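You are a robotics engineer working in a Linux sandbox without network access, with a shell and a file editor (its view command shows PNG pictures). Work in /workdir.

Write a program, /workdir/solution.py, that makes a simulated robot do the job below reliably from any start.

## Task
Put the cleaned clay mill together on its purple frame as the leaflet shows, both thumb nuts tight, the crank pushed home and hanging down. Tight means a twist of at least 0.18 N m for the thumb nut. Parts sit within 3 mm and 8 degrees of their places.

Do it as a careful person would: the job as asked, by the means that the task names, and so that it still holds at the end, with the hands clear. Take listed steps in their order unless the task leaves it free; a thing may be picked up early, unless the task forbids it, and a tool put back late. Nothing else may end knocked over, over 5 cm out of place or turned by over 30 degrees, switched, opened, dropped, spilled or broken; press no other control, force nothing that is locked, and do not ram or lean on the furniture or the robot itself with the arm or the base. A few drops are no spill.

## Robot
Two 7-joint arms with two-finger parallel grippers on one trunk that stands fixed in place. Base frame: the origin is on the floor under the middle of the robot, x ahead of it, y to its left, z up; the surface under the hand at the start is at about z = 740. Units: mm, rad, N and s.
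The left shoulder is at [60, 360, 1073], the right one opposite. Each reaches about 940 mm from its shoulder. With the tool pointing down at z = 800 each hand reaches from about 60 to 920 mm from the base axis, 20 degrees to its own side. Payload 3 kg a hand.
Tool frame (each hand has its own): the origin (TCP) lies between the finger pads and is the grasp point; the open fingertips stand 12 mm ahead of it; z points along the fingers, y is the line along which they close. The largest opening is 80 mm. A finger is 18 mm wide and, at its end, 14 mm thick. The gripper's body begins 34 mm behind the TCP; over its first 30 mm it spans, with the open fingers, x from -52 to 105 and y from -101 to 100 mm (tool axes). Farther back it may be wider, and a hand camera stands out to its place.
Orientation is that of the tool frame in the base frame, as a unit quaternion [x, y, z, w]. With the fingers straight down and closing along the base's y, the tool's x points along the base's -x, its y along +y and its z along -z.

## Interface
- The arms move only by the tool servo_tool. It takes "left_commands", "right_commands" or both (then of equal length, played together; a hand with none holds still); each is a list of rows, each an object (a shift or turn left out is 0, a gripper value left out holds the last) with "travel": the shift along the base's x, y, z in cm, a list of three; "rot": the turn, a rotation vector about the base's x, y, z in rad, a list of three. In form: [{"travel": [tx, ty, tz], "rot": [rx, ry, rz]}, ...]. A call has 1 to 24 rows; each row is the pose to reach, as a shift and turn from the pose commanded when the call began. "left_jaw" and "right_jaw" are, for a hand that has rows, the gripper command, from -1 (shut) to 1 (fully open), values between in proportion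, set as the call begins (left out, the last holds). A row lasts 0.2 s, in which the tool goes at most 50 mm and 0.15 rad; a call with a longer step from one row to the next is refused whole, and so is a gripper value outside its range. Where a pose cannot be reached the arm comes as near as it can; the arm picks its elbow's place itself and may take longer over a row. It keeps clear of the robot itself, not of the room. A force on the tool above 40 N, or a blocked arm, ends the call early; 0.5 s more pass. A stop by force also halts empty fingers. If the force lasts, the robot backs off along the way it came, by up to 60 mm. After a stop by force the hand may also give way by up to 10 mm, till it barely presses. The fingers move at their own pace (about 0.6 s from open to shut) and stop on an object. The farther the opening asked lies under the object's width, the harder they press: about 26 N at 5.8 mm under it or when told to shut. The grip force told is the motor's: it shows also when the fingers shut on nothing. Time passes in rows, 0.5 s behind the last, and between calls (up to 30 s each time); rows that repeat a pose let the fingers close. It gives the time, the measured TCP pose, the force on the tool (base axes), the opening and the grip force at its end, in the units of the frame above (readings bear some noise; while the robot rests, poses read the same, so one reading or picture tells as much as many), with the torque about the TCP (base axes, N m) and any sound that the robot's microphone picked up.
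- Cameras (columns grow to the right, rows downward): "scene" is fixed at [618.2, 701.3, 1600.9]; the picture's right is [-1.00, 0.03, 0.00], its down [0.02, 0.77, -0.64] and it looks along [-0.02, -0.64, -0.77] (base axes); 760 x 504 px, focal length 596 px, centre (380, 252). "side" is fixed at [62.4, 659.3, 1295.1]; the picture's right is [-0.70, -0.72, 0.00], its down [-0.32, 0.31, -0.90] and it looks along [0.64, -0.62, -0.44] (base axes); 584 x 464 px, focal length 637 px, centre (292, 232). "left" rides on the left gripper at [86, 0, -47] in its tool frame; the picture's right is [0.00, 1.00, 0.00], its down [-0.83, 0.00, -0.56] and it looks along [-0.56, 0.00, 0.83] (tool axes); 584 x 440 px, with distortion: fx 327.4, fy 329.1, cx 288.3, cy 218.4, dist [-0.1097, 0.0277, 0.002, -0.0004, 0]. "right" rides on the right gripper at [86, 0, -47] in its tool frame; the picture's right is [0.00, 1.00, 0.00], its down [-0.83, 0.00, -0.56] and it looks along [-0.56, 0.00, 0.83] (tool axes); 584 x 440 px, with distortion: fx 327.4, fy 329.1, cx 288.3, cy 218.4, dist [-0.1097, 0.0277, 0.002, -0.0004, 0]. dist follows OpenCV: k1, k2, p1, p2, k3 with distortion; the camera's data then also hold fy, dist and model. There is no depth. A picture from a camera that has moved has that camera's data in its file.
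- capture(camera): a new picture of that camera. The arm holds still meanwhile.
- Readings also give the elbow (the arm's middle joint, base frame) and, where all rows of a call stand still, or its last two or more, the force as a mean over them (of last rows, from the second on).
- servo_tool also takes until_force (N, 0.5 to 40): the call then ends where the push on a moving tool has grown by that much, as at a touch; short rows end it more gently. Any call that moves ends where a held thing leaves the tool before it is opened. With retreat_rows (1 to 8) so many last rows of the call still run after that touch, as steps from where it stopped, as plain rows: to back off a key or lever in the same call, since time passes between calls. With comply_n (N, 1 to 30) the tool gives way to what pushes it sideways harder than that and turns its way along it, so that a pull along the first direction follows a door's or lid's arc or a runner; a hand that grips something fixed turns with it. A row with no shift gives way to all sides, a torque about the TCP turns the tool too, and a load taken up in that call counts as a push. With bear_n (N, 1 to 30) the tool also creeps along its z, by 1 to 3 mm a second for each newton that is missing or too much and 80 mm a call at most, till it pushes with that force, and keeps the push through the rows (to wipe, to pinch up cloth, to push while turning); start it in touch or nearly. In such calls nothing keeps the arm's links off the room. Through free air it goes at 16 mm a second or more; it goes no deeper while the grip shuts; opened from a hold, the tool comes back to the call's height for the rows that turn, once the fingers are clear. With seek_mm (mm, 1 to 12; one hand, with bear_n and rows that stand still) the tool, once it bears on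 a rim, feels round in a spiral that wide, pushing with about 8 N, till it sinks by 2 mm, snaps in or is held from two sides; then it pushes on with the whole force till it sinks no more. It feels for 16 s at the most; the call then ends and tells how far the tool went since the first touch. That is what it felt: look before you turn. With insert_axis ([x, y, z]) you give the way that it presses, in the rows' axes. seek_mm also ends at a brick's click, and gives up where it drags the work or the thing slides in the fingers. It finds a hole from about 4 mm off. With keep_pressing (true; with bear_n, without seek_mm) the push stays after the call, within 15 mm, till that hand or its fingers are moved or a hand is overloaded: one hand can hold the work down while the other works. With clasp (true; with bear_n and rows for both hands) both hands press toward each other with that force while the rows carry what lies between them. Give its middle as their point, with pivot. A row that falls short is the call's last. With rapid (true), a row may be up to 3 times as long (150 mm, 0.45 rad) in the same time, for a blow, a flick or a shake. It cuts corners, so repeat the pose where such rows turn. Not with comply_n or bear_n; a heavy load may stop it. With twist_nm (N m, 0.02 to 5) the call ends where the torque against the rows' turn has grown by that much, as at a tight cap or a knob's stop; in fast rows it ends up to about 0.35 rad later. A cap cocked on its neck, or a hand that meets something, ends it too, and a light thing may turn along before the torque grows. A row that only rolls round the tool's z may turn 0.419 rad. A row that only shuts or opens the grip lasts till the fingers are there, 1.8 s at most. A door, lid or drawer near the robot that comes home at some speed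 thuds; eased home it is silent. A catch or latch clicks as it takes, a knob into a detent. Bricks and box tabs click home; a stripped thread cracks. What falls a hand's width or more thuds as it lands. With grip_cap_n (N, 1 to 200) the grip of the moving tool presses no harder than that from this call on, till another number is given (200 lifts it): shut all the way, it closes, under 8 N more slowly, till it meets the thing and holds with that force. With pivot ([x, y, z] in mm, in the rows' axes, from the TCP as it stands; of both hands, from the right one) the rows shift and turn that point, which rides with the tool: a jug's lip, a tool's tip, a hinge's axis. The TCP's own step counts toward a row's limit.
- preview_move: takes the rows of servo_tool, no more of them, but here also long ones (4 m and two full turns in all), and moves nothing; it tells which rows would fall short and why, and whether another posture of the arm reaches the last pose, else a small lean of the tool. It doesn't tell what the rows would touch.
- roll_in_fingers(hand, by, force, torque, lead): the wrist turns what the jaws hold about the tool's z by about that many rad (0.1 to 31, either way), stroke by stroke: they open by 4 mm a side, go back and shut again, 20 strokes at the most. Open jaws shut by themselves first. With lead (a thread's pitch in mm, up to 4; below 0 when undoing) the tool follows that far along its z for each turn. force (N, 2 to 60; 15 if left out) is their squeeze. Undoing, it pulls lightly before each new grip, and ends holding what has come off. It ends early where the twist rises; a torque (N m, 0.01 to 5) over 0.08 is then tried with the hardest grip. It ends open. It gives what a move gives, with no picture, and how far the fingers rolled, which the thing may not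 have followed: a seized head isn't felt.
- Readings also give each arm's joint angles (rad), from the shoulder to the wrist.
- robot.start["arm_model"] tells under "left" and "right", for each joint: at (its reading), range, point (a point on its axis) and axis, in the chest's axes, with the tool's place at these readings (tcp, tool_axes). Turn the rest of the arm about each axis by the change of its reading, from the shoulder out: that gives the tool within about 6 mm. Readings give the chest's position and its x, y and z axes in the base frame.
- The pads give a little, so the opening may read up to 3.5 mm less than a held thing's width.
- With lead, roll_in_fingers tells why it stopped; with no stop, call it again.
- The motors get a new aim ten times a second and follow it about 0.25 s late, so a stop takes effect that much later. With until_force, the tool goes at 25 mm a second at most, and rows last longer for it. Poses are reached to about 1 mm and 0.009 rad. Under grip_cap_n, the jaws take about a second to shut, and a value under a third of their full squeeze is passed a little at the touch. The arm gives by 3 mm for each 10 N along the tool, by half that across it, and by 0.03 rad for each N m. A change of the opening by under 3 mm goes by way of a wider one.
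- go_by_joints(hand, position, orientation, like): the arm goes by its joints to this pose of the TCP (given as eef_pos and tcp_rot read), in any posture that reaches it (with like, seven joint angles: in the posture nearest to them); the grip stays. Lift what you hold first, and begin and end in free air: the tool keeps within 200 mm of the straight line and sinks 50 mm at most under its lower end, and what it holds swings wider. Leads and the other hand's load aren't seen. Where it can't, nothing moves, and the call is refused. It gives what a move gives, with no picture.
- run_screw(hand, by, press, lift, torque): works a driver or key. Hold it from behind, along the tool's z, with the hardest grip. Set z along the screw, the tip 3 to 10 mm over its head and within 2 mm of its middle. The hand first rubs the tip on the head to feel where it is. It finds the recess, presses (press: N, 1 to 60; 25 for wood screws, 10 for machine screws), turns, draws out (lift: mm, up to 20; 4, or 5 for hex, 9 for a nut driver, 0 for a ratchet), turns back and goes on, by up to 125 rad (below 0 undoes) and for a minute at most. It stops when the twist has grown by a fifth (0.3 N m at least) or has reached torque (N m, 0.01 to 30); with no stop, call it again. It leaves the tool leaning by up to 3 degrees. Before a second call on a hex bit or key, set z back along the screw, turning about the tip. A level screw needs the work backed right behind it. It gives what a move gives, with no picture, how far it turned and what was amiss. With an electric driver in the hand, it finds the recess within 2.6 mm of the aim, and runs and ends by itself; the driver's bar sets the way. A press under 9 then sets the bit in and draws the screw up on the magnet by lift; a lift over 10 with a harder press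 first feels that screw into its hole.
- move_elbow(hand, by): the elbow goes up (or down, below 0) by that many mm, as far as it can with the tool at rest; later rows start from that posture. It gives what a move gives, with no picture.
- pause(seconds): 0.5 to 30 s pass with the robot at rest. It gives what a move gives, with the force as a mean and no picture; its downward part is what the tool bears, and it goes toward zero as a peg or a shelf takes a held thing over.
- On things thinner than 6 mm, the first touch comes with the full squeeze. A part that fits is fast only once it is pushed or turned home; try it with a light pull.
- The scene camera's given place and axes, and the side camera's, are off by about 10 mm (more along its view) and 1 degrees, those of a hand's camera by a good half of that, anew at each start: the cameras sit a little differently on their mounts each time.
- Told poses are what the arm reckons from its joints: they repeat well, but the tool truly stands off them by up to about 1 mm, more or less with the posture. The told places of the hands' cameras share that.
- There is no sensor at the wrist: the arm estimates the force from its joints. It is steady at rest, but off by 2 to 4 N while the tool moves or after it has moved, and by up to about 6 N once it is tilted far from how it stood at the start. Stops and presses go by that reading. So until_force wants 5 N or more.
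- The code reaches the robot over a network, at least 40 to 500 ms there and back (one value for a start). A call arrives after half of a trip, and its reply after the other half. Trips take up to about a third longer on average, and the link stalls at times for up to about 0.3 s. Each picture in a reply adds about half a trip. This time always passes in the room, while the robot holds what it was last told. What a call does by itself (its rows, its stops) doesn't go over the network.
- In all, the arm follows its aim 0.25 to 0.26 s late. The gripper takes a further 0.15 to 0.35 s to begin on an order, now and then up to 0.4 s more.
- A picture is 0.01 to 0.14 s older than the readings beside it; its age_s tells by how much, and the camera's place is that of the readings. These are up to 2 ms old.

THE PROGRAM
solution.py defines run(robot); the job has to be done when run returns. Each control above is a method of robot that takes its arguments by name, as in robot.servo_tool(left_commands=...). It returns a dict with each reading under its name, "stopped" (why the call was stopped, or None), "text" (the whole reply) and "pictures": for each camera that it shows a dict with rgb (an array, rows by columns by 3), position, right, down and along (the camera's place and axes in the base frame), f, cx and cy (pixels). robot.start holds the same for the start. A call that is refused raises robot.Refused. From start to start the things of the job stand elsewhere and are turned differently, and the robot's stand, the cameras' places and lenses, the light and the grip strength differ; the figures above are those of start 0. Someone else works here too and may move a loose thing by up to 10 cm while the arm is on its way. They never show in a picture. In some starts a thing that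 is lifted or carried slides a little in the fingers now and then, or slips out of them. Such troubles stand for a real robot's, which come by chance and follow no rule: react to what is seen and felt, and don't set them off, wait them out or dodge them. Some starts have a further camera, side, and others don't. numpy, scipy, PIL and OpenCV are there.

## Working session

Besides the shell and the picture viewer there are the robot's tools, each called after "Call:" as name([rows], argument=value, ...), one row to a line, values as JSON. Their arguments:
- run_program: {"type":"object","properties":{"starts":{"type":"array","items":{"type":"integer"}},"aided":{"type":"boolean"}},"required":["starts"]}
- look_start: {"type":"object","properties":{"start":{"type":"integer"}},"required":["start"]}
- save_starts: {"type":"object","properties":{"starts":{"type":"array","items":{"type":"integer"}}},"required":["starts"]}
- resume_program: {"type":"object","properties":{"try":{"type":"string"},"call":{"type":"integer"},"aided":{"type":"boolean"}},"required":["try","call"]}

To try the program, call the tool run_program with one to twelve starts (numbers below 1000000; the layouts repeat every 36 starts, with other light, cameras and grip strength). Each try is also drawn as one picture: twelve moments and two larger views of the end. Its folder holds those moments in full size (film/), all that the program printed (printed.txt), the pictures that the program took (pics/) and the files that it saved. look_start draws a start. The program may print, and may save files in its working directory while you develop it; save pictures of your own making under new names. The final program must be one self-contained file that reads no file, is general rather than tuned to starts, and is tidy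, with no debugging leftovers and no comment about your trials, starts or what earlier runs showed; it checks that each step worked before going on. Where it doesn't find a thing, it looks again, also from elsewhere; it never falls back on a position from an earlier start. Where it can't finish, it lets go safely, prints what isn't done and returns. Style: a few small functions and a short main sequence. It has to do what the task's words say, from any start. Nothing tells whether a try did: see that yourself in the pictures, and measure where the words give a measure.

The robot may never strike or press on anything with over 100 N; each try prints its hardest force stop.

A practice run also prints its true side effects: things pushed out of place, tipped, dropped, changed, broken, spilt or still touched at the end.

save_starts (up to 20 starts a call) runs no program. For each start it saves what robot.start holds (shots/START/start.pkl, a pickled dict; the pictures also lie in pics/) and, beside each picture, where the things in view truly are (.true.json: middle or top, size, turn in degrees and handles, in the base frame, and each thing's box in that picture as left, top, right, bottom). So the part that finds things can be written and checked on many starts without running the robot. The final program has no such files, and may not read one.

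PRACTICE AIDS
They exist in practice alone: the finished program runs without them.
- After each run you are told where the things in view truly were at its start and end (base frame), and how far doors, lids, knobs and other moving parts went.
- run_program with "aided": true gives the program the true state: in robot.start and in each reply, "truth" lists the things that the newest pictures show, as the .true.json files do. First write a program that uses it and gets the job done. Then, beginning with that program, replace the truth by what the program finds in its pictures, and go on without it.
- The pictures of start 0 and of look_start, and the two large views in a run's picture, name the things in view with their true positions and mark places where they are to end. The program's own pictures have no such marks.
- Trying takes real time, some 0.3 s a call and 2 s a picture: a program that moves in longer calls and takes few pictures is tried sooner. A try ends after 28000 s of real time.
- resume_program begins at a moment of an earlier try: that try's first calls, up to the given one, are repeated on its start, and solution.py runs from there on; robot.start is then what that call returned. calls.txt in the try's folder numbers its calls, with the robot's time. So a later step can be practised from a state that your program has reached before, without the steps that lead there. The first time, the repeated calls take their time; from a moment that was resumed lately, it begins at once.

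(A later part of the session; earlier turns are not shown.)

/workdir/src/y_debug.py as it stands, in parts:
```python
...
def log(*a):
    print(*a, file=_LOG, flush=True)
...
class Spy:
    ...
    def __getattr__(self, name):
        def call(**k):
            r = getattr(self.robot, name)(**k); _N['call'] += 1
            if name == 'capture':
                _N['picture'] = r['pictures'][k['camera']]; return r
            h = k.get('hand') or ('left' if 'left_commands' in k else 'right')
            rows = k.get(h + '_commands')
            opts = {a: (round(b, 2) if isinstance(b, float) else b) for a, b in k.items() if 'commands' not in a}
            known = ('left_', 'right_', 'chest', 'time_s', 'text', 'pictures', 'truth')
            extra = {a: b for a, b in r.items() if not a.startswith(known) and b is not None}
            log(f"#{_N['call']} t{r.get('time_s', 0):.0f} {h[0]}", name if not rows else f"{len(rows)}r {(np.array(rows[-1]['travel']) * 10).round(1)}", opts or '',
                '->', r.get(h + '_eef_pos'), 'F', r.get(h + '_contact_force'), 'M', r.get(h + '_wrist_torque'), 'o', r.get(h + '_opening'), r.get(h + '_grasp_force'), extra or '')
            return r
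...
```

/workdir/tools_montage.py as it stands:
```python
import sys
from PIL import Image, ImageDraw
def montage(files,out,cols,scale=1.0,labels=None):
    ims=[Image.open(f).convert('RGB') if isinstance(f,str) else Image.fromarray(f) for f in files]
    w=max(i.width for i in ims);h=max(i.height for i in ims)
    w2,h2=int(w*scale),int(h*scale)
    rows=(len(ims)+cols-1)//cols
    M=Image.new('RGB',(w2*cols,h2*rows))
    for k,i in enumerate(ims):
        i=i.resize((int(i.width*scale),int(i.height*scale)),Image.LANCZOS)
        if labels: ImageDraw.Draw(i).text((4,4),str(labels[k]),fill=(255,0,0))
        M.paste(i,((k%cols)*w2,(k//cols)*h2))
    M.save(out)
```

View /workdir/runs/008_start0/film.png

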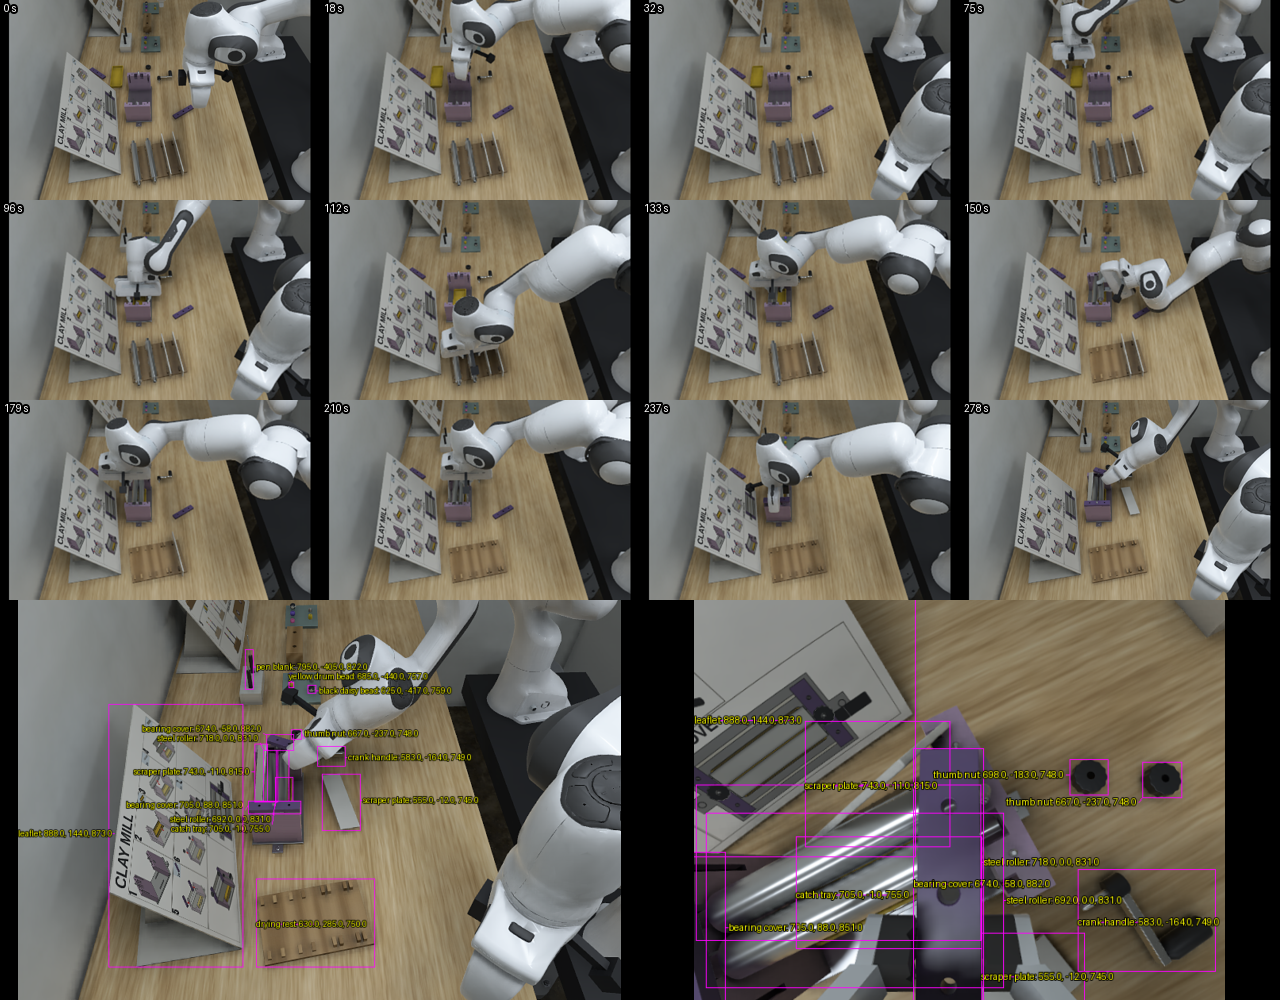

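```bash
cd /workdir && cat > lg.sh <<'E'
#!/bin/bash
# lg.sh RUN from to  (call numbers)
awk -v a=$2 -v b=$3 '/^#/{n=substr($1,2)+0} n>=a && n<=b' /workdir/runs/$1/log.txt | sed -e "s/(the readings are from after the stop)//; s/; the commanded pose is now the measured one//; s/, / /g; s/  */ /g; s/\[ /[/g; s/ \]/]/g; s/'//g; s/\(left\|right\)_jaw/jaw/; s/until_force/uf/" | cut -c1-${4:-230}
E
chmod +x lg.sh; grep ===== runs/008_start0/log.txt; ./lg.sh 008_start0 33 118
```

```text
===== survey call 32 cpu 22
===== 0tray call 55 cpu 23
===== 1roller call 79 cpu 25
===== 2roller call 101 cpu 26
===== 3scraper call 123 cpu 27
===== 4scraper call 145 cpu 28
===== 5cover call 167 cpu 30
#33 t75 r 23r [425. 284. -237.3] {jaw: 0.73} -> [824.5 -185.2 812.0] F [-0.5 -0.4 -1.4] M [0.12 -0.34 -0.1] o 68.9 0.0 {"right joints allow a turn about the tools z of": [0.698 -5.411]}
#34 t76 r 2r [0.4 0.3 0.7] {jaw: 0.73} -> [825.3 -185.1 813.3] F [0.1 -0.9 -0.1] M [-0.05 -0.39 0.01] o 68.9 0.0 {"right joints allow a turn about the tools z of": [0.698 -5.411]}
 v35 TRAY sup 0.53 moved [-0.06 1.49 0.04] [-0. 0. 0.09] at [824.58 -173.71 748.97]
#36 t77 r 2r [-0.6 6.1 -9.6] -> [825.2 -179.3 803.8] F [-0.1 -0.9 -1.1] M [0.05 -0.34 0.04] o 68.9 0.0 {"right joints allow a turn about the tools z of": [0.698 -5.411]}
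#37 t80 r 11r [-1. 20. -40.5] {uf: 8.0} -> [824.1 -158.9 763.4] F [0.4 -1.1 0.0] M [0.22 -0.3 -0.11] o 68.9 0.0 {"right joints allow a turn about the tools z of": [0.698 -5.411]}
#38 t82 r 5r [0. 0. 0.] {jaw: -1.0} -> [824.1 -159.0 763.5] F [0.3 -0.7 0.3] M [0.18 -0.25 -0.07] o 57.2 25.8 {"right joints allow a turn about the tools z of": [0.698 -5.411]}
#39 t84 r 5r [0. 0. 30.] -> [824.2 -158.7 793.3] F [-0.3 -1.1 -0.6] M [0.12 -0.29 0.06] o 57.2 26.4 {"right joints allow a turn about the tools z of": [0.698 -5.411]}
 v40 TRAY sup 0.69 moved [0.59 -3.73 -0.41] [-2.53 0.02 -0.23] at [825.15 -176.63 778.49]
#41 t87 r 12r [-119.9 176.3 25.2] -> [704.3 17.6 818.0] F [-0.8 -0.9 -1.2] M [0.12 -0.26 0.01] o 57.2 25.9 {"right joints allow a turn about the tools z of": [0.698 -5.934]}
 v42 TRAY sup 0.94 moved [-0.66 3.51 2.38] [0.96 -0.08 0.27] at [704.09 3.36 804.59]
 v42 FRAME sup 0.77 moved [-0.02 0.31 -0.49] [0. -0. 0.04] at [704.82 0.47 739.49]
#43 t88 r 3r [0.8 -2.7 -10.3] -> [704.9 14.2 808.3] F [-0.1 -0.8 -0.7] M [0.19 -0.2 -0.06] o 57.2 25.9 {"right joints allow a turn about the tools z of": [0.698 -5.934]}
 v44 TRAY sup 0.95 moved [0.03 0.01 0.32] [-0.04 -0.03 0.09] at [704.33 0.33 795.62]
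 v44 FRAME sup 0.96 moved [-0.33 0.47 -0.08] [0.01 -0. 0.02] at [704.52 0.63 739.91]
#45 t89 r 2r [0.3 0.3 -0.8] -> [704.8 14.6 807.1] F [0.3 -1.3 0.0] M [0.15 -0.21 0.19] o 57.2 26.0 {"right joints allow a turn about the tools z of": [0.524 -5.934]}
 v46 TRAY sup 0.95 moved [0.01 0. 0.11] [-0.02 0.01 -0.01] at [704.55 0.39 794.56]
 v46 FRAME sup 0.89 moved [-0.09 0.37 -0.28] [0.01 0. 0.] at [704.76 0.53 739.71]
#47 t91 r 2r [0.2 0.1 0.2] -> [706.0 15.3 807.6] F [0.4 -1.5 0.0] M [0.09 -0.11 -0.04] o 57.2 25.7 {"right joints allow a turn about the tools z of": [0.698 -5.934]}
 v48 TRAY sup 0.95 moved [0.01 0. 0.04] [-0.03 -0. 0.01] at [705.5 0.89 794.72]
 v48 FRAME sup 0.91 moved [-0.27 0.25 -0.35] [0.01 -0. -0.01] at [704.57 0.41 739.64]
#49 t92 r 2r [-1. -0.5 -0.1] -> [704.6 14.5 807.4] F [-0.2 -1.0 -0.5] M [0.32 -0.18 0.0] o 57.2 26.1 {"right joints allow a turn about the tools z of": [0.698 -5.934]}
#50 t96 r 15r [0. 0. -40.] {uf: 8} -> [704.4 14.8 769.6] F [-0.8 -1.7 0.2] M [0.33 -0.36 -0.04] o 57.2 26.4 {stopped: "stopped in row 15 (right hand): the force on the tool changed by as much as was asked; the commanded pose now l
 v51 TRAY sup 0.99 moved [0.04 -0.23 -0.48] [-0.21 -0.03 0.07] at [704.09 0.05 756.9]
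#52 t98 r 5r [0. 0. 0.] {jaw: 0.6} -> [704.4 14.8 769.6] F [-1.2 -1.3 -0.4] M [0.3 -0.42 -0.04] o 64.3 0.0 {"right joints allow a turn about the tools z of": [0.698 -5.934]}
#53 t99 r 2r [-0. -3.7 7.1] -> [704.2 10.6 776.5] F [-0.9 -0.8 -0.4] M [0.26 -0.48 -0.24] o 64.3 0.0 {"right joints allow a turn about the tools z of": [0.698 -5.934]}
#54 t100 r 4r [0. 0. 45.] -> [704.4 11.3 821.7] F [0.5 -2.0 -0.5] M [0.22 -0.2 -0.28] o 64.3 0.1 {"right joints allow a turn about the tools z of": [0.524 -6.109]}
 v55 FRAME sup 0.96 moved [-0.33 0.27 -0.24] [0. -0. 0.02] at [704.52 0.43 739.75]
 v55 TRAY sup 0.98 moved [-0.48 -0.27 3.02] [-0.08 -0.03 0.15] at [704.05 0.16 757.77]
===== 0tray call 55 cpu 23
#56 t106 r 23r [-290.6 -459.4 219.5] -> [413.6 -448.2 1040.7] F [-0.4 0.1 0.1] M [0.19 -0.1 -0.16] o 64.3 0.1 {"right joints allow a turn about the tools z of": [3.84 -3.665]}
#57 t108 r 3r [-13.6 -21.8 9.3] -> [399.8 -469.9 1051.0] F [-0.5 0.0 -0.1] M [-0.21 -0.07 0.02] o 64.3 0.1 {"right joints allow a turn about the tools z of": [4.014 -3.491]}
#58 t111 l 13r [251.1 -178.7 -229.7] {jaw: -0.1} -> [650.7 291.4 820.3] F [1.5 -0.3 -0.5] M [0.1 0.14 -0.01] o 36.4 0.2 {"left joints allow a turn about the tools z of": [2.967 -4.014]}
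 v59 ROLLER sup 0.84 moved [0.47 -0.05 0.] [0. 0. -0.09] at [652.09 287.56 762.08]
#60 t112 l 2r [0.7 0.1 -9.6] -> [651.0 291.6 810.8] F [1.5 0.0 0.6] M [-0.11 0.26 -0.1] o 36.4 0.0 {"left joints allow a turn about the tools z of": [2.967 -4.014]}
#61 t115 l 11r [0.4 -0.1 -45.1] {uf: 8.0} -> [652.2 291.2 765.4] F [1.3 -1.7 1.3] M [0.09 0.28 -0.03] o 36.4 0.1 {"left joints allow a turn about the tools z of": [2.967 -4.014]}
#62 t117 l 5r [0. 0. 0.] {jaw: -1.0} -> [652.0 291.2 765.4] F [0.3 -1.8 1.2] M [0.07 0.31 0.01] o 24.3 25.4 {"left joints allow a turn about the tools z of": [2.967 -4.014]}
#63 t119 l 5r [0. 0. 30.] -> [652.3 291.7 795.6] F [0.5 0.3 -0.8] M [-0.12 0.12 0.01] o 24.3 27.0 {"left joints allow a turn about the tools z of": [2.967 -4.014]}
 v64 ROLLER sup 0.70 moved [-0.04 0.25 0.34] [0.06 0.01 0.02] at [653.07 287.86 792.41]
#65 t122 l 13r [66. -288.5 70.] -> [717.8 2.0 865.8] F [2.1 -0.3 -2.2] M [-0.13 0.43 0.15] o 24.3 26.2 {"left joints allow a turn about the tools z of": [2.793 -3.491]}
 v66 ROLLER sup 0.82 moved [0.08 0.97 0.11] [0.29 -0. 0.01] at [717.99 -0.79 862.67]
 v66 FRAME sup 0.95 moved [0.1 -0.24 -0.06] [0.01 0. -0.02] at [704.88 -0.79 739.9]
#67 t124 l 3r [0.4 0. -8.4] -> [718.8 2.7 857.4] F [1.1 -0.1 -1.7] M [-0.06 0.18 -0.02] o 24.3 25.8 {"left joints allow a turn about the tools z of": [2.793 -3.491]}
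 v68 ROLLER sup 0.92 moved [-0.01 -0.5 -0.11] [0.33 0. 0.01] at [718.9 -0.58 854.04]
 v68 FRAME sup 0.96 moved [-0.01 -0.01 -0.06] [-0. 0. 0.04] at [704.78 -0.57 739.9]
#69 t125 l 2r [-0.6 0.1 0.2] -> [718.3 3.2 857.8] F [1.3 -0.3 -2.6] M [0.0 0.23 -0.07] o 24.3 26.3 {"left joints allow a turn about the tools z of": [2.793 -3.491]}
 v70 ROLLER sup 0.89 moved [0. -0.07 -0.03] [-0.1 -0. -0.03] at [718.44 -0.15 854.36]
 v70 FRAME sup 0.97 moved [0.08 -0.01 -0.02] [-0. 0. 0.03] at [704.87 -0.57 739.93]
#71 t126 l 2r [-0.1 -0.4 -0.] -> [718.3 3.2 857.7] F [1.2 0.3 -2.9] M [-0.2 0.19 0.02] o 24.3 25.0 {"left joints allow a turn about the tools z of": [2.793 -3.491]}
 v72 ROLLER sup 0.76 moved [-0.06 0.34 0.5] [0.32 0. 0.12] at [718.16 0.23 854.88]
 v72 FRAME sup 0.97 moved [-0.05 0.07 -0.06] [-0. 0. 0.05] at [704.74 -0.48 739.89]
#73 t127 l 2r [0.1 -0.7 -0.6] -> [718.1 2.3 857.2] F [1.1 -0.1 -2.1] M [-0.24 0.19 0.07] o 24.3 26.2 {"left joints allow a turn about the tools z of": [2.793 -3.491]}
#74 t130 l 10r [0. 0. -24.] {uf: 8} -> [718.2 2.1 834.2] F [3.2 -0.7 0.2] M [0.03 0.45 -0.03] o 24.3 26.6 {"left joints allow a turn about the tools z of": [2.793 -3.491]}
 v75 ROLLER sup 0.79 moved [0.08 -0.47 -0.29] [-0.47 -0. -0.09] at [718.41 -1.43 831.01]
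#76 t132 l 5r [0. 0. 0.] {jaw: -0.22} -> [718.3 2.3 833.3] F [3.2 -0.7 0.9] M [-0.07 0.31 -0.03] o 31.3 0.0 {"left joints allow a turn about the tools z of": [2.793 -3.491]}
#77 t133 l 3r [-0. 0.1 8.] -> [718.3 2.1 841.4] F [1.7 -1.0 0.4] M [0.07 0.31 -0.07] o 31.3 0.1 {"left joints allow a turn about the tools z of": [2.793 -3.491]}
#78 t135 l 4r [0. 0. 45.] -> [718.0 1.8 886.4] F [-0.6 0.2 1.2] M [0.03 0.0 -0.06] o 31.3 0.0 {"left joints allow a turn about the tools z of": [2.793 -3.491]}
 v79 FRAME sup 0.96 moved [0.11 -0.09 -0.16] [0.01 0. -0.02] at [704.9 -0.65 739.79]
 v79 ROLLER sup 0.96 moved [-0.4 -0.78 0.81] [0.47 -0. -0.07] at [718. -1.43 831.]
===== 1roller call 79 cpu 25
#80 t139 l 13r [-16. 298.7 -65.9] {jaw: -0.1} -> [702.1 301.0 820.5] F [1.5 0.1 0.3] M [-0.14 0.21 -0.1] o 36.4 0.1 {"left joints allow a turn about the tools z of": [2.967 -4.014]}
 v81 ROLLER sup 0.80 moved [0.9 -0.07 0.01] [0. 0. -0.08] at [708.64 297.35 762.15]
#82 t140 l 2r [1.7 -0.4 -9.9] -> [703.4 300.2 810.0] F [1.9 0.6 0.5] M [-0.09 0.27 -0.03] o 36.4 0.1 {"left joints allow a turn about the tools z of": [2.967 -4.014]}
#83 t142 l 10r [4.2 1. -44.3] {uf: 8.0} -> [707.8 301.5 766.2] F [2.4 -0.8 1.7] M [0.03 0.22 0.02] o 36.4 0.0 {"left joints allow a turn about the tools z of": [2.967 -4.014]}
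#84 t144 l 5r [0. 0. 0.] {jaw: -1.0} -> [707.7 301.4 766.2] F [2.2 -0.5 1.8] M [0.0 0.22 -0.03] o 24.5 26.0 {"left joints allow a turn about the tools z of": [2.967 -4.014]}
#85 t146 l 5r [0. 0. 30.] -> [708.4 301.4 796.3] F [1.6 -1.0 -1.4] M [0.21 0.18 -0.22] o 24.5 26.0 {"left joints allow a turn about the tools z of": [2.967 -4.014]}
 v86 ROLLER sup 0.63 moved [0.27 -0.53 -0.28] [-0.6 -0.1 0.01] at [709.83 297.04 792.49]
#87 t150 l 16r [-20.9 -297.4 68.3] -> [686.9 3.5 864.2] F [1.8 -0.6 -0.3] M [0.28 0.06 0.17] o 24.5 25.5 {"left joints allow a turn about the tools z of": [4.712 -3.665]}
 v88 ROLLER sup 0.87 moved [-0.03 0.89 -0.08] [0.23 0. 0.92] at [690.65 -0.04 862.81]
 v88 FRAME sup 0.77 moved [0.33 0.26 0.06] [0. -0. 0.11] at [705.12 -0.29 740.02]
#89 t152 l 3r [1. -0.2 -7.4] -> [687.7 3.5 856.4] F [2.6 -0.2 0.1] M [0.46 0.31 0.13] o 24.5 26.0 {"left joints allow a turn about the tools z of": [4.538 -3.491]}
 v90 ROLLER sup 0.85 moved [0.04 -0. -0.01] [0.01 0. 0.02] at [691.42 -0.01 855.36]
 v90 FRAME sup 0.79 moved [0.22 0.28 -0.01] [0. -0. 0.17] at [705.01 -0.28 739.94]
#91 t153 l 2r [0.1 -0.3 -0.] -> [687.7 3.6 856.5] F [2.7 -0.3 0.2] M [0.43 0.34 0.1] o 24.5 25.7 {"left joints allow a turn about the tools z of": [4.538 -3.491]}
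 v92 ROLLER sup 0.86 moved [0.01 0.01 -0.01] [0.01 -0. 0.02] at [691.46 0.01 855.46]
 v92 FRAME sup 0.82 moved [0.26 0.27 -0.03] [-0. -0. 0.16] at [705.04 -0.29 739.92]
#93 t154 l 2r [0.1 -0.3 -0.1] -> [688.2 3.0 856.2] F [1.8 -1.2 -0.6] M [0.38 0.12 0.22] o 24.5 25.9 {"left joints allow a turn about the tools z of": [4.538 -3.491]}
 v94 ROLLER sup 0.86 moved [0.01 0.01 -0.] [0.01 -0. 0.03] at [691.81 -0.37 854.97]
 v94 FRAME sup 0.85 moved [0.31 0.42 0.03] [0. 0. 0.03] at [705.1 -0.14 739.99]
#95 t155 l 2r [-0.2 0.3 0.4] -> [688.2 3.1 856.9] F [0.8 -1.6 -0.3] M [0.24 0.02 0.3] o 24.5 26.2 {"left joints allow a turn about the tools z of": [4.538 -3.491]}
#96 t158 l 10r [0. 0. -24.] {uf: 8} -> [688.0 3.0 833.0] F [2.1 -0.8 -0.6] M [0.47 0.06 0.4] o 24.5 25.6 {"left joints allow a turn about the tools z of": [4.363 -3.491]}
 v97 ROLLER sup 0.45 moved [-0.17 -0.32 0.09] [-0.01 0. -0.11] at [691.65 -1.01 831.7]
#98 t160 l 5r [0. 0. 0.] {jaw: -0.21} -> [688.0 3.0 832.9] F [2.0 -1.1 1.3] M [0.35 -0.05 0.49] o 31.3 0.1 {"left joints allow a turn about the tools z of": [4.363 -3.491]}
#99 t161 l 3r [-7.5 0. 2.7] -> [680.3 2.8 835.7] F [1.5 -0.6 0.6] M [0.43 -0.11 0.38] o 31.3 0.1 {"left joints allow a turn about the tools z of": [4.363 -3.491]}
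#100 t162 l 4r [0. 0. 45.] -> [680.3 3.6 881.2] F [1.2 -1.9 0.9] M [0.41 0.01 0.27] o 31.3 0.1 {"left joints allow a turn about the tools z of": [4.538 -3.491]}
 v101 FRAME sup 0.95 moved [0.62 0.45 0.36] [-0.01 -0.01 0.04] at [705.41 -0.11 740.31]
 v101 ROLLER sup 0.88 moved [-0.31 0.66 -0.68] [0.1 0. 0.05] at [691.59 0.58 831.03]
===== 2roller call 101 cpu 26
#102 t166 l 14r [-88.7 291.7 -31.4] {jaw: -0.62} -> [592.0 295.5 850.0] F [1.2 0.3 1.2] M [-0.03 0.22 -0.08] o 15.5 0.0 {"left joints allow a turn about the tools z of": [2.967 -4.014]}
 v103 SCRAPER sup 0.97 moved [0.77 0.06 0.] [0. -0. -0.14] at [595.5 277.67 770.24]
#104 t167 l 2r [0.4 -0.1 -10.2] -> [591.8 294.4 839.4] F [0.9 0.3 0.7] M [0.01 0.09 0.06] o 15.5 0.1 {"left joints allow a turn about the tools z of": [2.967 -4.014]}
#105 t170 l 10r [0.6 1. -44.6] {uf: 8.0} -> [593.0 296.0 794.6] F [1.9 -1.1 1.5] M [0.01 0.12 0.04] o 15.5 0.1 {"left joints allow a turn about the tools z of": [3.142 -4.014]}
#106 t172 l 5r [0. 0. 0.] {jaw: -1.0} -> [593.0 296.0 794.6] F [1.7 -1.3 1.7] M [-0.04 0.09 -0.06] o 3.2 26.4 {"left joints allow a turn about the tools z of": [3.142 -4.014]}
#107 t173 l 5r [0. 0. 30.] -> [592.3 296.0 824.7] F [1.2 -0.5 0.1] M [-0.08 0.28 -0.07] o 3.2 26.1 {"left joints allow a turn about the tools z of": [2.967 -4.014]}
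 v108 SCRAPER sup 0.83 moved [-0.07 0.15 0.03] [0.53 0.55 -0.05] at [595.57 278.54 800.02]
#109 t177 l 13r [154.2 -278.4 82.6] -> [746.3 17.2 906.9] F [3.0 -0.6 -1.1] M [-0.19 0.48 0.05] o 3.2 26.0 {"left joints allow a turn about the tools z of": [2.793 -3.316]}
 v110 SCRAPER sup 0.95 moved [0.02 0.65 0.06] [0.66 -0.02 -0.11] at [746.7 -0.57 882.84]
 v110 FRAME sup 0.93 moved [0.18 -0.36 -0.02] [-0.01 0. -0.01] at [704.97 -0.91 739.94]
#111 t178 l 3r [0.1 -0.1 -8.] -> [747.2 17.8 899.2] F [3.3 0.8 -0.6] M [-0.13 0.44 0.07] o 3.2 25.9 {"left joints allow a turn about the tools z of": [2.793 -3.316]}
 v112 SCRAPER sup 0.92 moved [0. 0.23 0.02] [0.97 -0.01 -0.01] at [747.3 0.26 875.16]
 v112 FRAME sup 0.95 moved [0.13 -0.16 -0.12] [-0.01 0. 0.01] at [704.91 -0.71 739.83]
#113 t179 l 2r [-0.6 -0.5 -0.6] -> [746.0 17.3 899.1] F [2.9 0.6 -0.9] M [-0.22 0.42 -0.1] o 3.2 25.9 {"left joints allow a turn about the tools z of": [2.793 -3.316]}
 v114 SCRAPER sup 0.90 moved [0.01 0.47 -0.06] [0.8 0. -0.03] at [746.38 -0.32 874.77]
 v114 FRAME sup 0.97 moved [0.2 -0.26 -0.27] [-0.01 -0. -0.03] at [704.98 -0.82 739.69]
#115 t180 l 2r [0.5 -0.1 -0.3] -> [746.4 17.0 899.0] F [2.5 0.1 -0.2] M [0.05 0.49 0.1] o 3.2 25.9 {"left joints allow a turn about the tools z of": [2.793 -3.491]}
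 v116 SCRAPER sup 0.90 moved [0.02 -0.07 0.05] [0.28 -0.03 -0.01] at [746.52 -0.88 875.22]
 v116 FRAME sup 0.94 moved [-0.06 -0.22 -0.06] [-0.01 0. -0.01] at [704.73 -0.78 739.89]
#117 t182 l 2r [0.1 0.3 -0.4] -> [746.4 17.0 897.8] F [2.2 0.0 0.2] M [-0.11 0.36 0.0] o 3.2 25.7 {"left joints allow a turn about the tools z of": [2.793 -3.491]}
#118 t186 l 18r [0. 0. -48.] {uf: 8} -> [747.3 17.8 852.2] F [-0.8 3.2 6.4] M [-0.4 0.34 0.03] o 3.4 26.0 {"left joints allow a turn about the tools z of": [2.793 -3.491]}
 v119 SCRAPER sup 0.50 moved [-0.05 -0.31 0.28] [0.06 0.3 0.09] at [747.39 -0.86 829.1]
```

```bash
cd /workdir && sed -i "s/'time_s', 'text', 'pictures', 'truth')/'time_s', 'text', 'pictures', 'truth', 'left joints', 'right joints')/" src/y_debug.py && sed -i 's/ *,\? *"[a-z]* joints allow a turn[^]]*\]//; s/{}//' runs/008_start0/log.txt && sed -i 's#| cut -c1#| sed "s/ M \\[[^]]*\\]//; s/stopped in row//; s/the force on the tool changed.*/touch/" | cut -c1#' lg.sh && ./lg.sh 008_start0 119 123; ./lg.sh 008_start0 138 180; python show.py 008_start0 40 42 72 97 108 116 119 123 141 145 160 163
```

```text
#120 t189 l 5r [0. 0. 0.] {jaw: -0.74} -> [747.3 17.7 852.2] F [2.3 -0.2 1.9] o 10.4 0.1 
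#121 t190 l 2r [-0.1 0.6 8.] -> [747.2 17.7 857.9] F [2.3 0.4 1.8] o 10.4 0.1 
#122 t191 l 4r [0. 0. 45.] -> [746.5 17.8 903.4] F [2.1 -0.8 1.7] o 10.4 0.0 
 v123 FRAME sup 0.96 moved [0.29 -0.31 -0.05] [-0.01 0. -0.04] at [705.08 -0.86 739.91]
 v123 SCRAPER sup 0.71 moved [0.19 0.35 -0.33] [-0.66 0.1 0.04] at [747.11 -0.48 822.38]
===== 3scraper call 123 cpu 27
#139 t210 l 2r [-0.1 -0.3 0.6] -> [662.6 17.9 898.8] F [0.5 -0.9 1.3] o 3.2 26.1 
#140 t214 l 18r [0. 0. -48.] {uf: 8} -> [662.5 18.6 852.0] F [1.2 2.5 4.3] o 3.4 25.9 
 v141 SCRAPER sup 0.47 moved [0.26 -0.28 0.03] [-0.39 0.1 0.1] at [663.41 -0.03 828.66]
#142 t217 l 5r [0. 0. 0.] {jaw: -0.74} -> [662.5 18.7 851.9] F [1.4 -0.3 1.1] o 10.4 0.1 
#143 t218 l 3r [-0.1 0.7 8.] -> [662.1 18.3 858.6] F [1.6 -0.4 0.5] o 10.4 0.0 
#144 t219 l 4r [0. 0. 45.] -> [662.2 18.4 903.2] F [1.5 0.0 2.5] o 10.4 0.1 
 v145 FRAME sup 0.87 moved [-0.18 -0.21 -0.18] [0.01 0. 0.01] at [704.6 -0.76 739.77]
 v145 SCRAPER sup 0.73 moved [0.09 0.37 0.09] [-0.71 0.1 0.12] at [662.85 -0.42 822.67]
===== 4scraper call 145 cpu 28
#146 t224 l 12r [-153.9 38.1 -94.3] {jaw: -0.18} -> [508.4 56.1 809.3] F [2.5 -0.6 1.6] o 33.5 0.1 
 v147 COVER sup 0.98 moved [-0.47 -0.37 -0.02] [0. -0. 0.13] at [507.86 56.1 744.85]
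#148 t225 l 2r [-0.5 0. -10.4] -> [508.0 55.8 798.5] F [1.8 -1.5 0.5] o 33.5 0.0 
#149 t228 l 10r [-0.1 0.3 -44.6] {uf: 8.0} -> [507.5 56.6 754.0] F [2.2 -0.2 1.2] o 33.5 0.0 
#150 t230 l 5r [0. 0. 0.] {jaw: -1.0} -> [507.5 56.6 754.1] F [2.3 0.2 1.4] o 21.4 25.9 
#151 t231 l 5r [0. 0. 30.] -> [507.1 56.4 784.1] F [0.7 0.1 0.1] o 21.4 25.9 
 v152 COVER sup 0.97 moved [-0.08 -0.16 -0.81] [0.02 0.01 -0.1] at [507.14 56.28 774.75]
#153 t234 l 11r [197.8 30.9 106.2] -> [705.7 87.9 890.0] F [1.8 -0.6 -0.2] o 21.4 25.5 
 v154 COVER sup 0.89 moved [0.14 0. 0.06] [0.06 0.03 -0.03] at [705.75 87.94 880.28]
 v154 FRAME sup 0.86 moved [-0.12 0.2 -0.02] [-0. 0. 0.04] at [704.66 -0.35 739.93]
#155 t236 l 3r [-1.2 -0.6 -7.8] -> [704.6 86.6 882.4] F [1.8 -1.1 0.4] o 21.4 25.7 
 v156 COVER sup 0.92 moved [0.06 -0. 0.03] [0.03 -0. 0.] at [704.52 86.71 872.75]
 v156 FRAME sup 0.87 moved [-0.15 0.36 -0.01] [-0. 0. 0.06] at [704.64 -0.2 739.94]
#157 t237 l 2r [0. 0.8 -0.2] -> [704.8 87.5 882.4] F [1.7 -1.7 1.0] o 21.4 26.0 
 v158 COVER sup 0.90 moved [-0.04 0. -0.01] [0.03 -0. -0.] at [704.69 87.67 872.57]
 v158 FRAME sup 0.89 moved [-0.01 0.33 0.] [-0. -0. 0.06] at [704.78 -0.23 739.96]
#159 t238 l 2r [-0.1 -0.2 -0.] -> [704.8 87.5 882.3] F [2.2 -1.7 0.8] o 21.4 26.0 
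 v160 COVER sup 0.91 moved [0. -0. 0.01] [0.02 0. 0.] at [704.61 87.67 872.3]
 v160 FRAME sup 0.89 moved [-0.01 0.3 -0.04] [-0. 0. 0.09] at [704.77 -0.26 739.92]
#161 t239 l 2r [0. -0.2 0.2] -> [704.7 87.5 883.0] F [2.4 -1.2 0.7] o 21.4 26.5 
#162 t241 l 9r [0. 0. -22.] {uf: 8} -> [704.0 87.1 860.6] F [2.9 -0.2 1.1] o 21.4 26.2 
 v163 COVER sup 0.80 moved [0.45 -0.03 0.2] [0.04 -0.05 0.02] at [704.54 86.89 850.88]
#164 t244 l 5r [0. 0. 0.] {jaw: -0.29} -> [704.0 87.1 860.7] F [2.6 -0.6 1.6] o 28.4 0.0 
#165 t245 l 3r [0. 0. 8.] -> [704.1 87.1 869.0] F [2.6 -0.8 1.3] o 28.4 0.0 
#166 t246 l 4r [0. 0. 45.] -> [703.7 87.1 913.9] F [2.4 -0.7 1.2] o 28.4 0.0 
 v167 FRAME sup 0.87 moved [-0.23 0.36 -0.] [-0. -0. 0.03] at [704.55 -0.2 739.95]
 v167 COVER sup 0.92 moved [0.31 -0.59 0.79] [0.26 -0.76 -0.11] at [704.77 86.95 851.32]
===== 5cover call 167 cpu 30
#168 t256 l 22r [-303.7 382.9 136.1] -> [400.3 470.4 1049.9] F [1.2 -2.1 1.1] o 28.4 0.1 
#169 t262 r 23r [457.3 271.1 -241.2] {jaw: 0.04} -> [857.4 -199.3 808.9] F [-4.1 0.6 -0.7] o 41.2 0.1 
#170 t263 r 3r [22.1 13.5 -11.2] {jaw: 0.04} -> [879.3 -185.8 797.9] F [-5.9 1.1 0.0] o 41.2 0.0 
 v171 COVER sup 0.89 moved [1.08 0.23 -0.01] [0. 0. 0.18] at [929.54 -205.3 744.76]
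#172 t264 r 2r [8.1 -2. -7.2] -> [888.0 -188.1 790.7] F [-4.8 1.3 0.0] o 41.2 0.1 
#173 t267 r 10r [30.4 -8.9 -31.3] {uf: 8.0} -> [918.5 -197.0 759.6] F [-5.1 0.4 -1.1] o 41.2 0.1 
#174 t269 r 5r [0. 0. 0.] {jaw: -1.0} -> [918.3 -196.9 760.4] F [-5.2 0.4 1.5] o 21.2 25.9 
#175 t271 r 5r [0. 0. 30.] -> [918.4 -196.3 789.5] F [-4.6 1.2 -1.1] o 21.2 25.7 
#176 t278 r 20r [-420.7 233.2 0.2] -> [656.8 -50.3 897.0] F [-3.6 0.1 -1.3] o 21.2 26.2 {stopped:  13 (right hand): the force on the tool passed its limit at 40 N  stops so far: 1 the hardest at 40 N stopped in row 13 (right hand)
```

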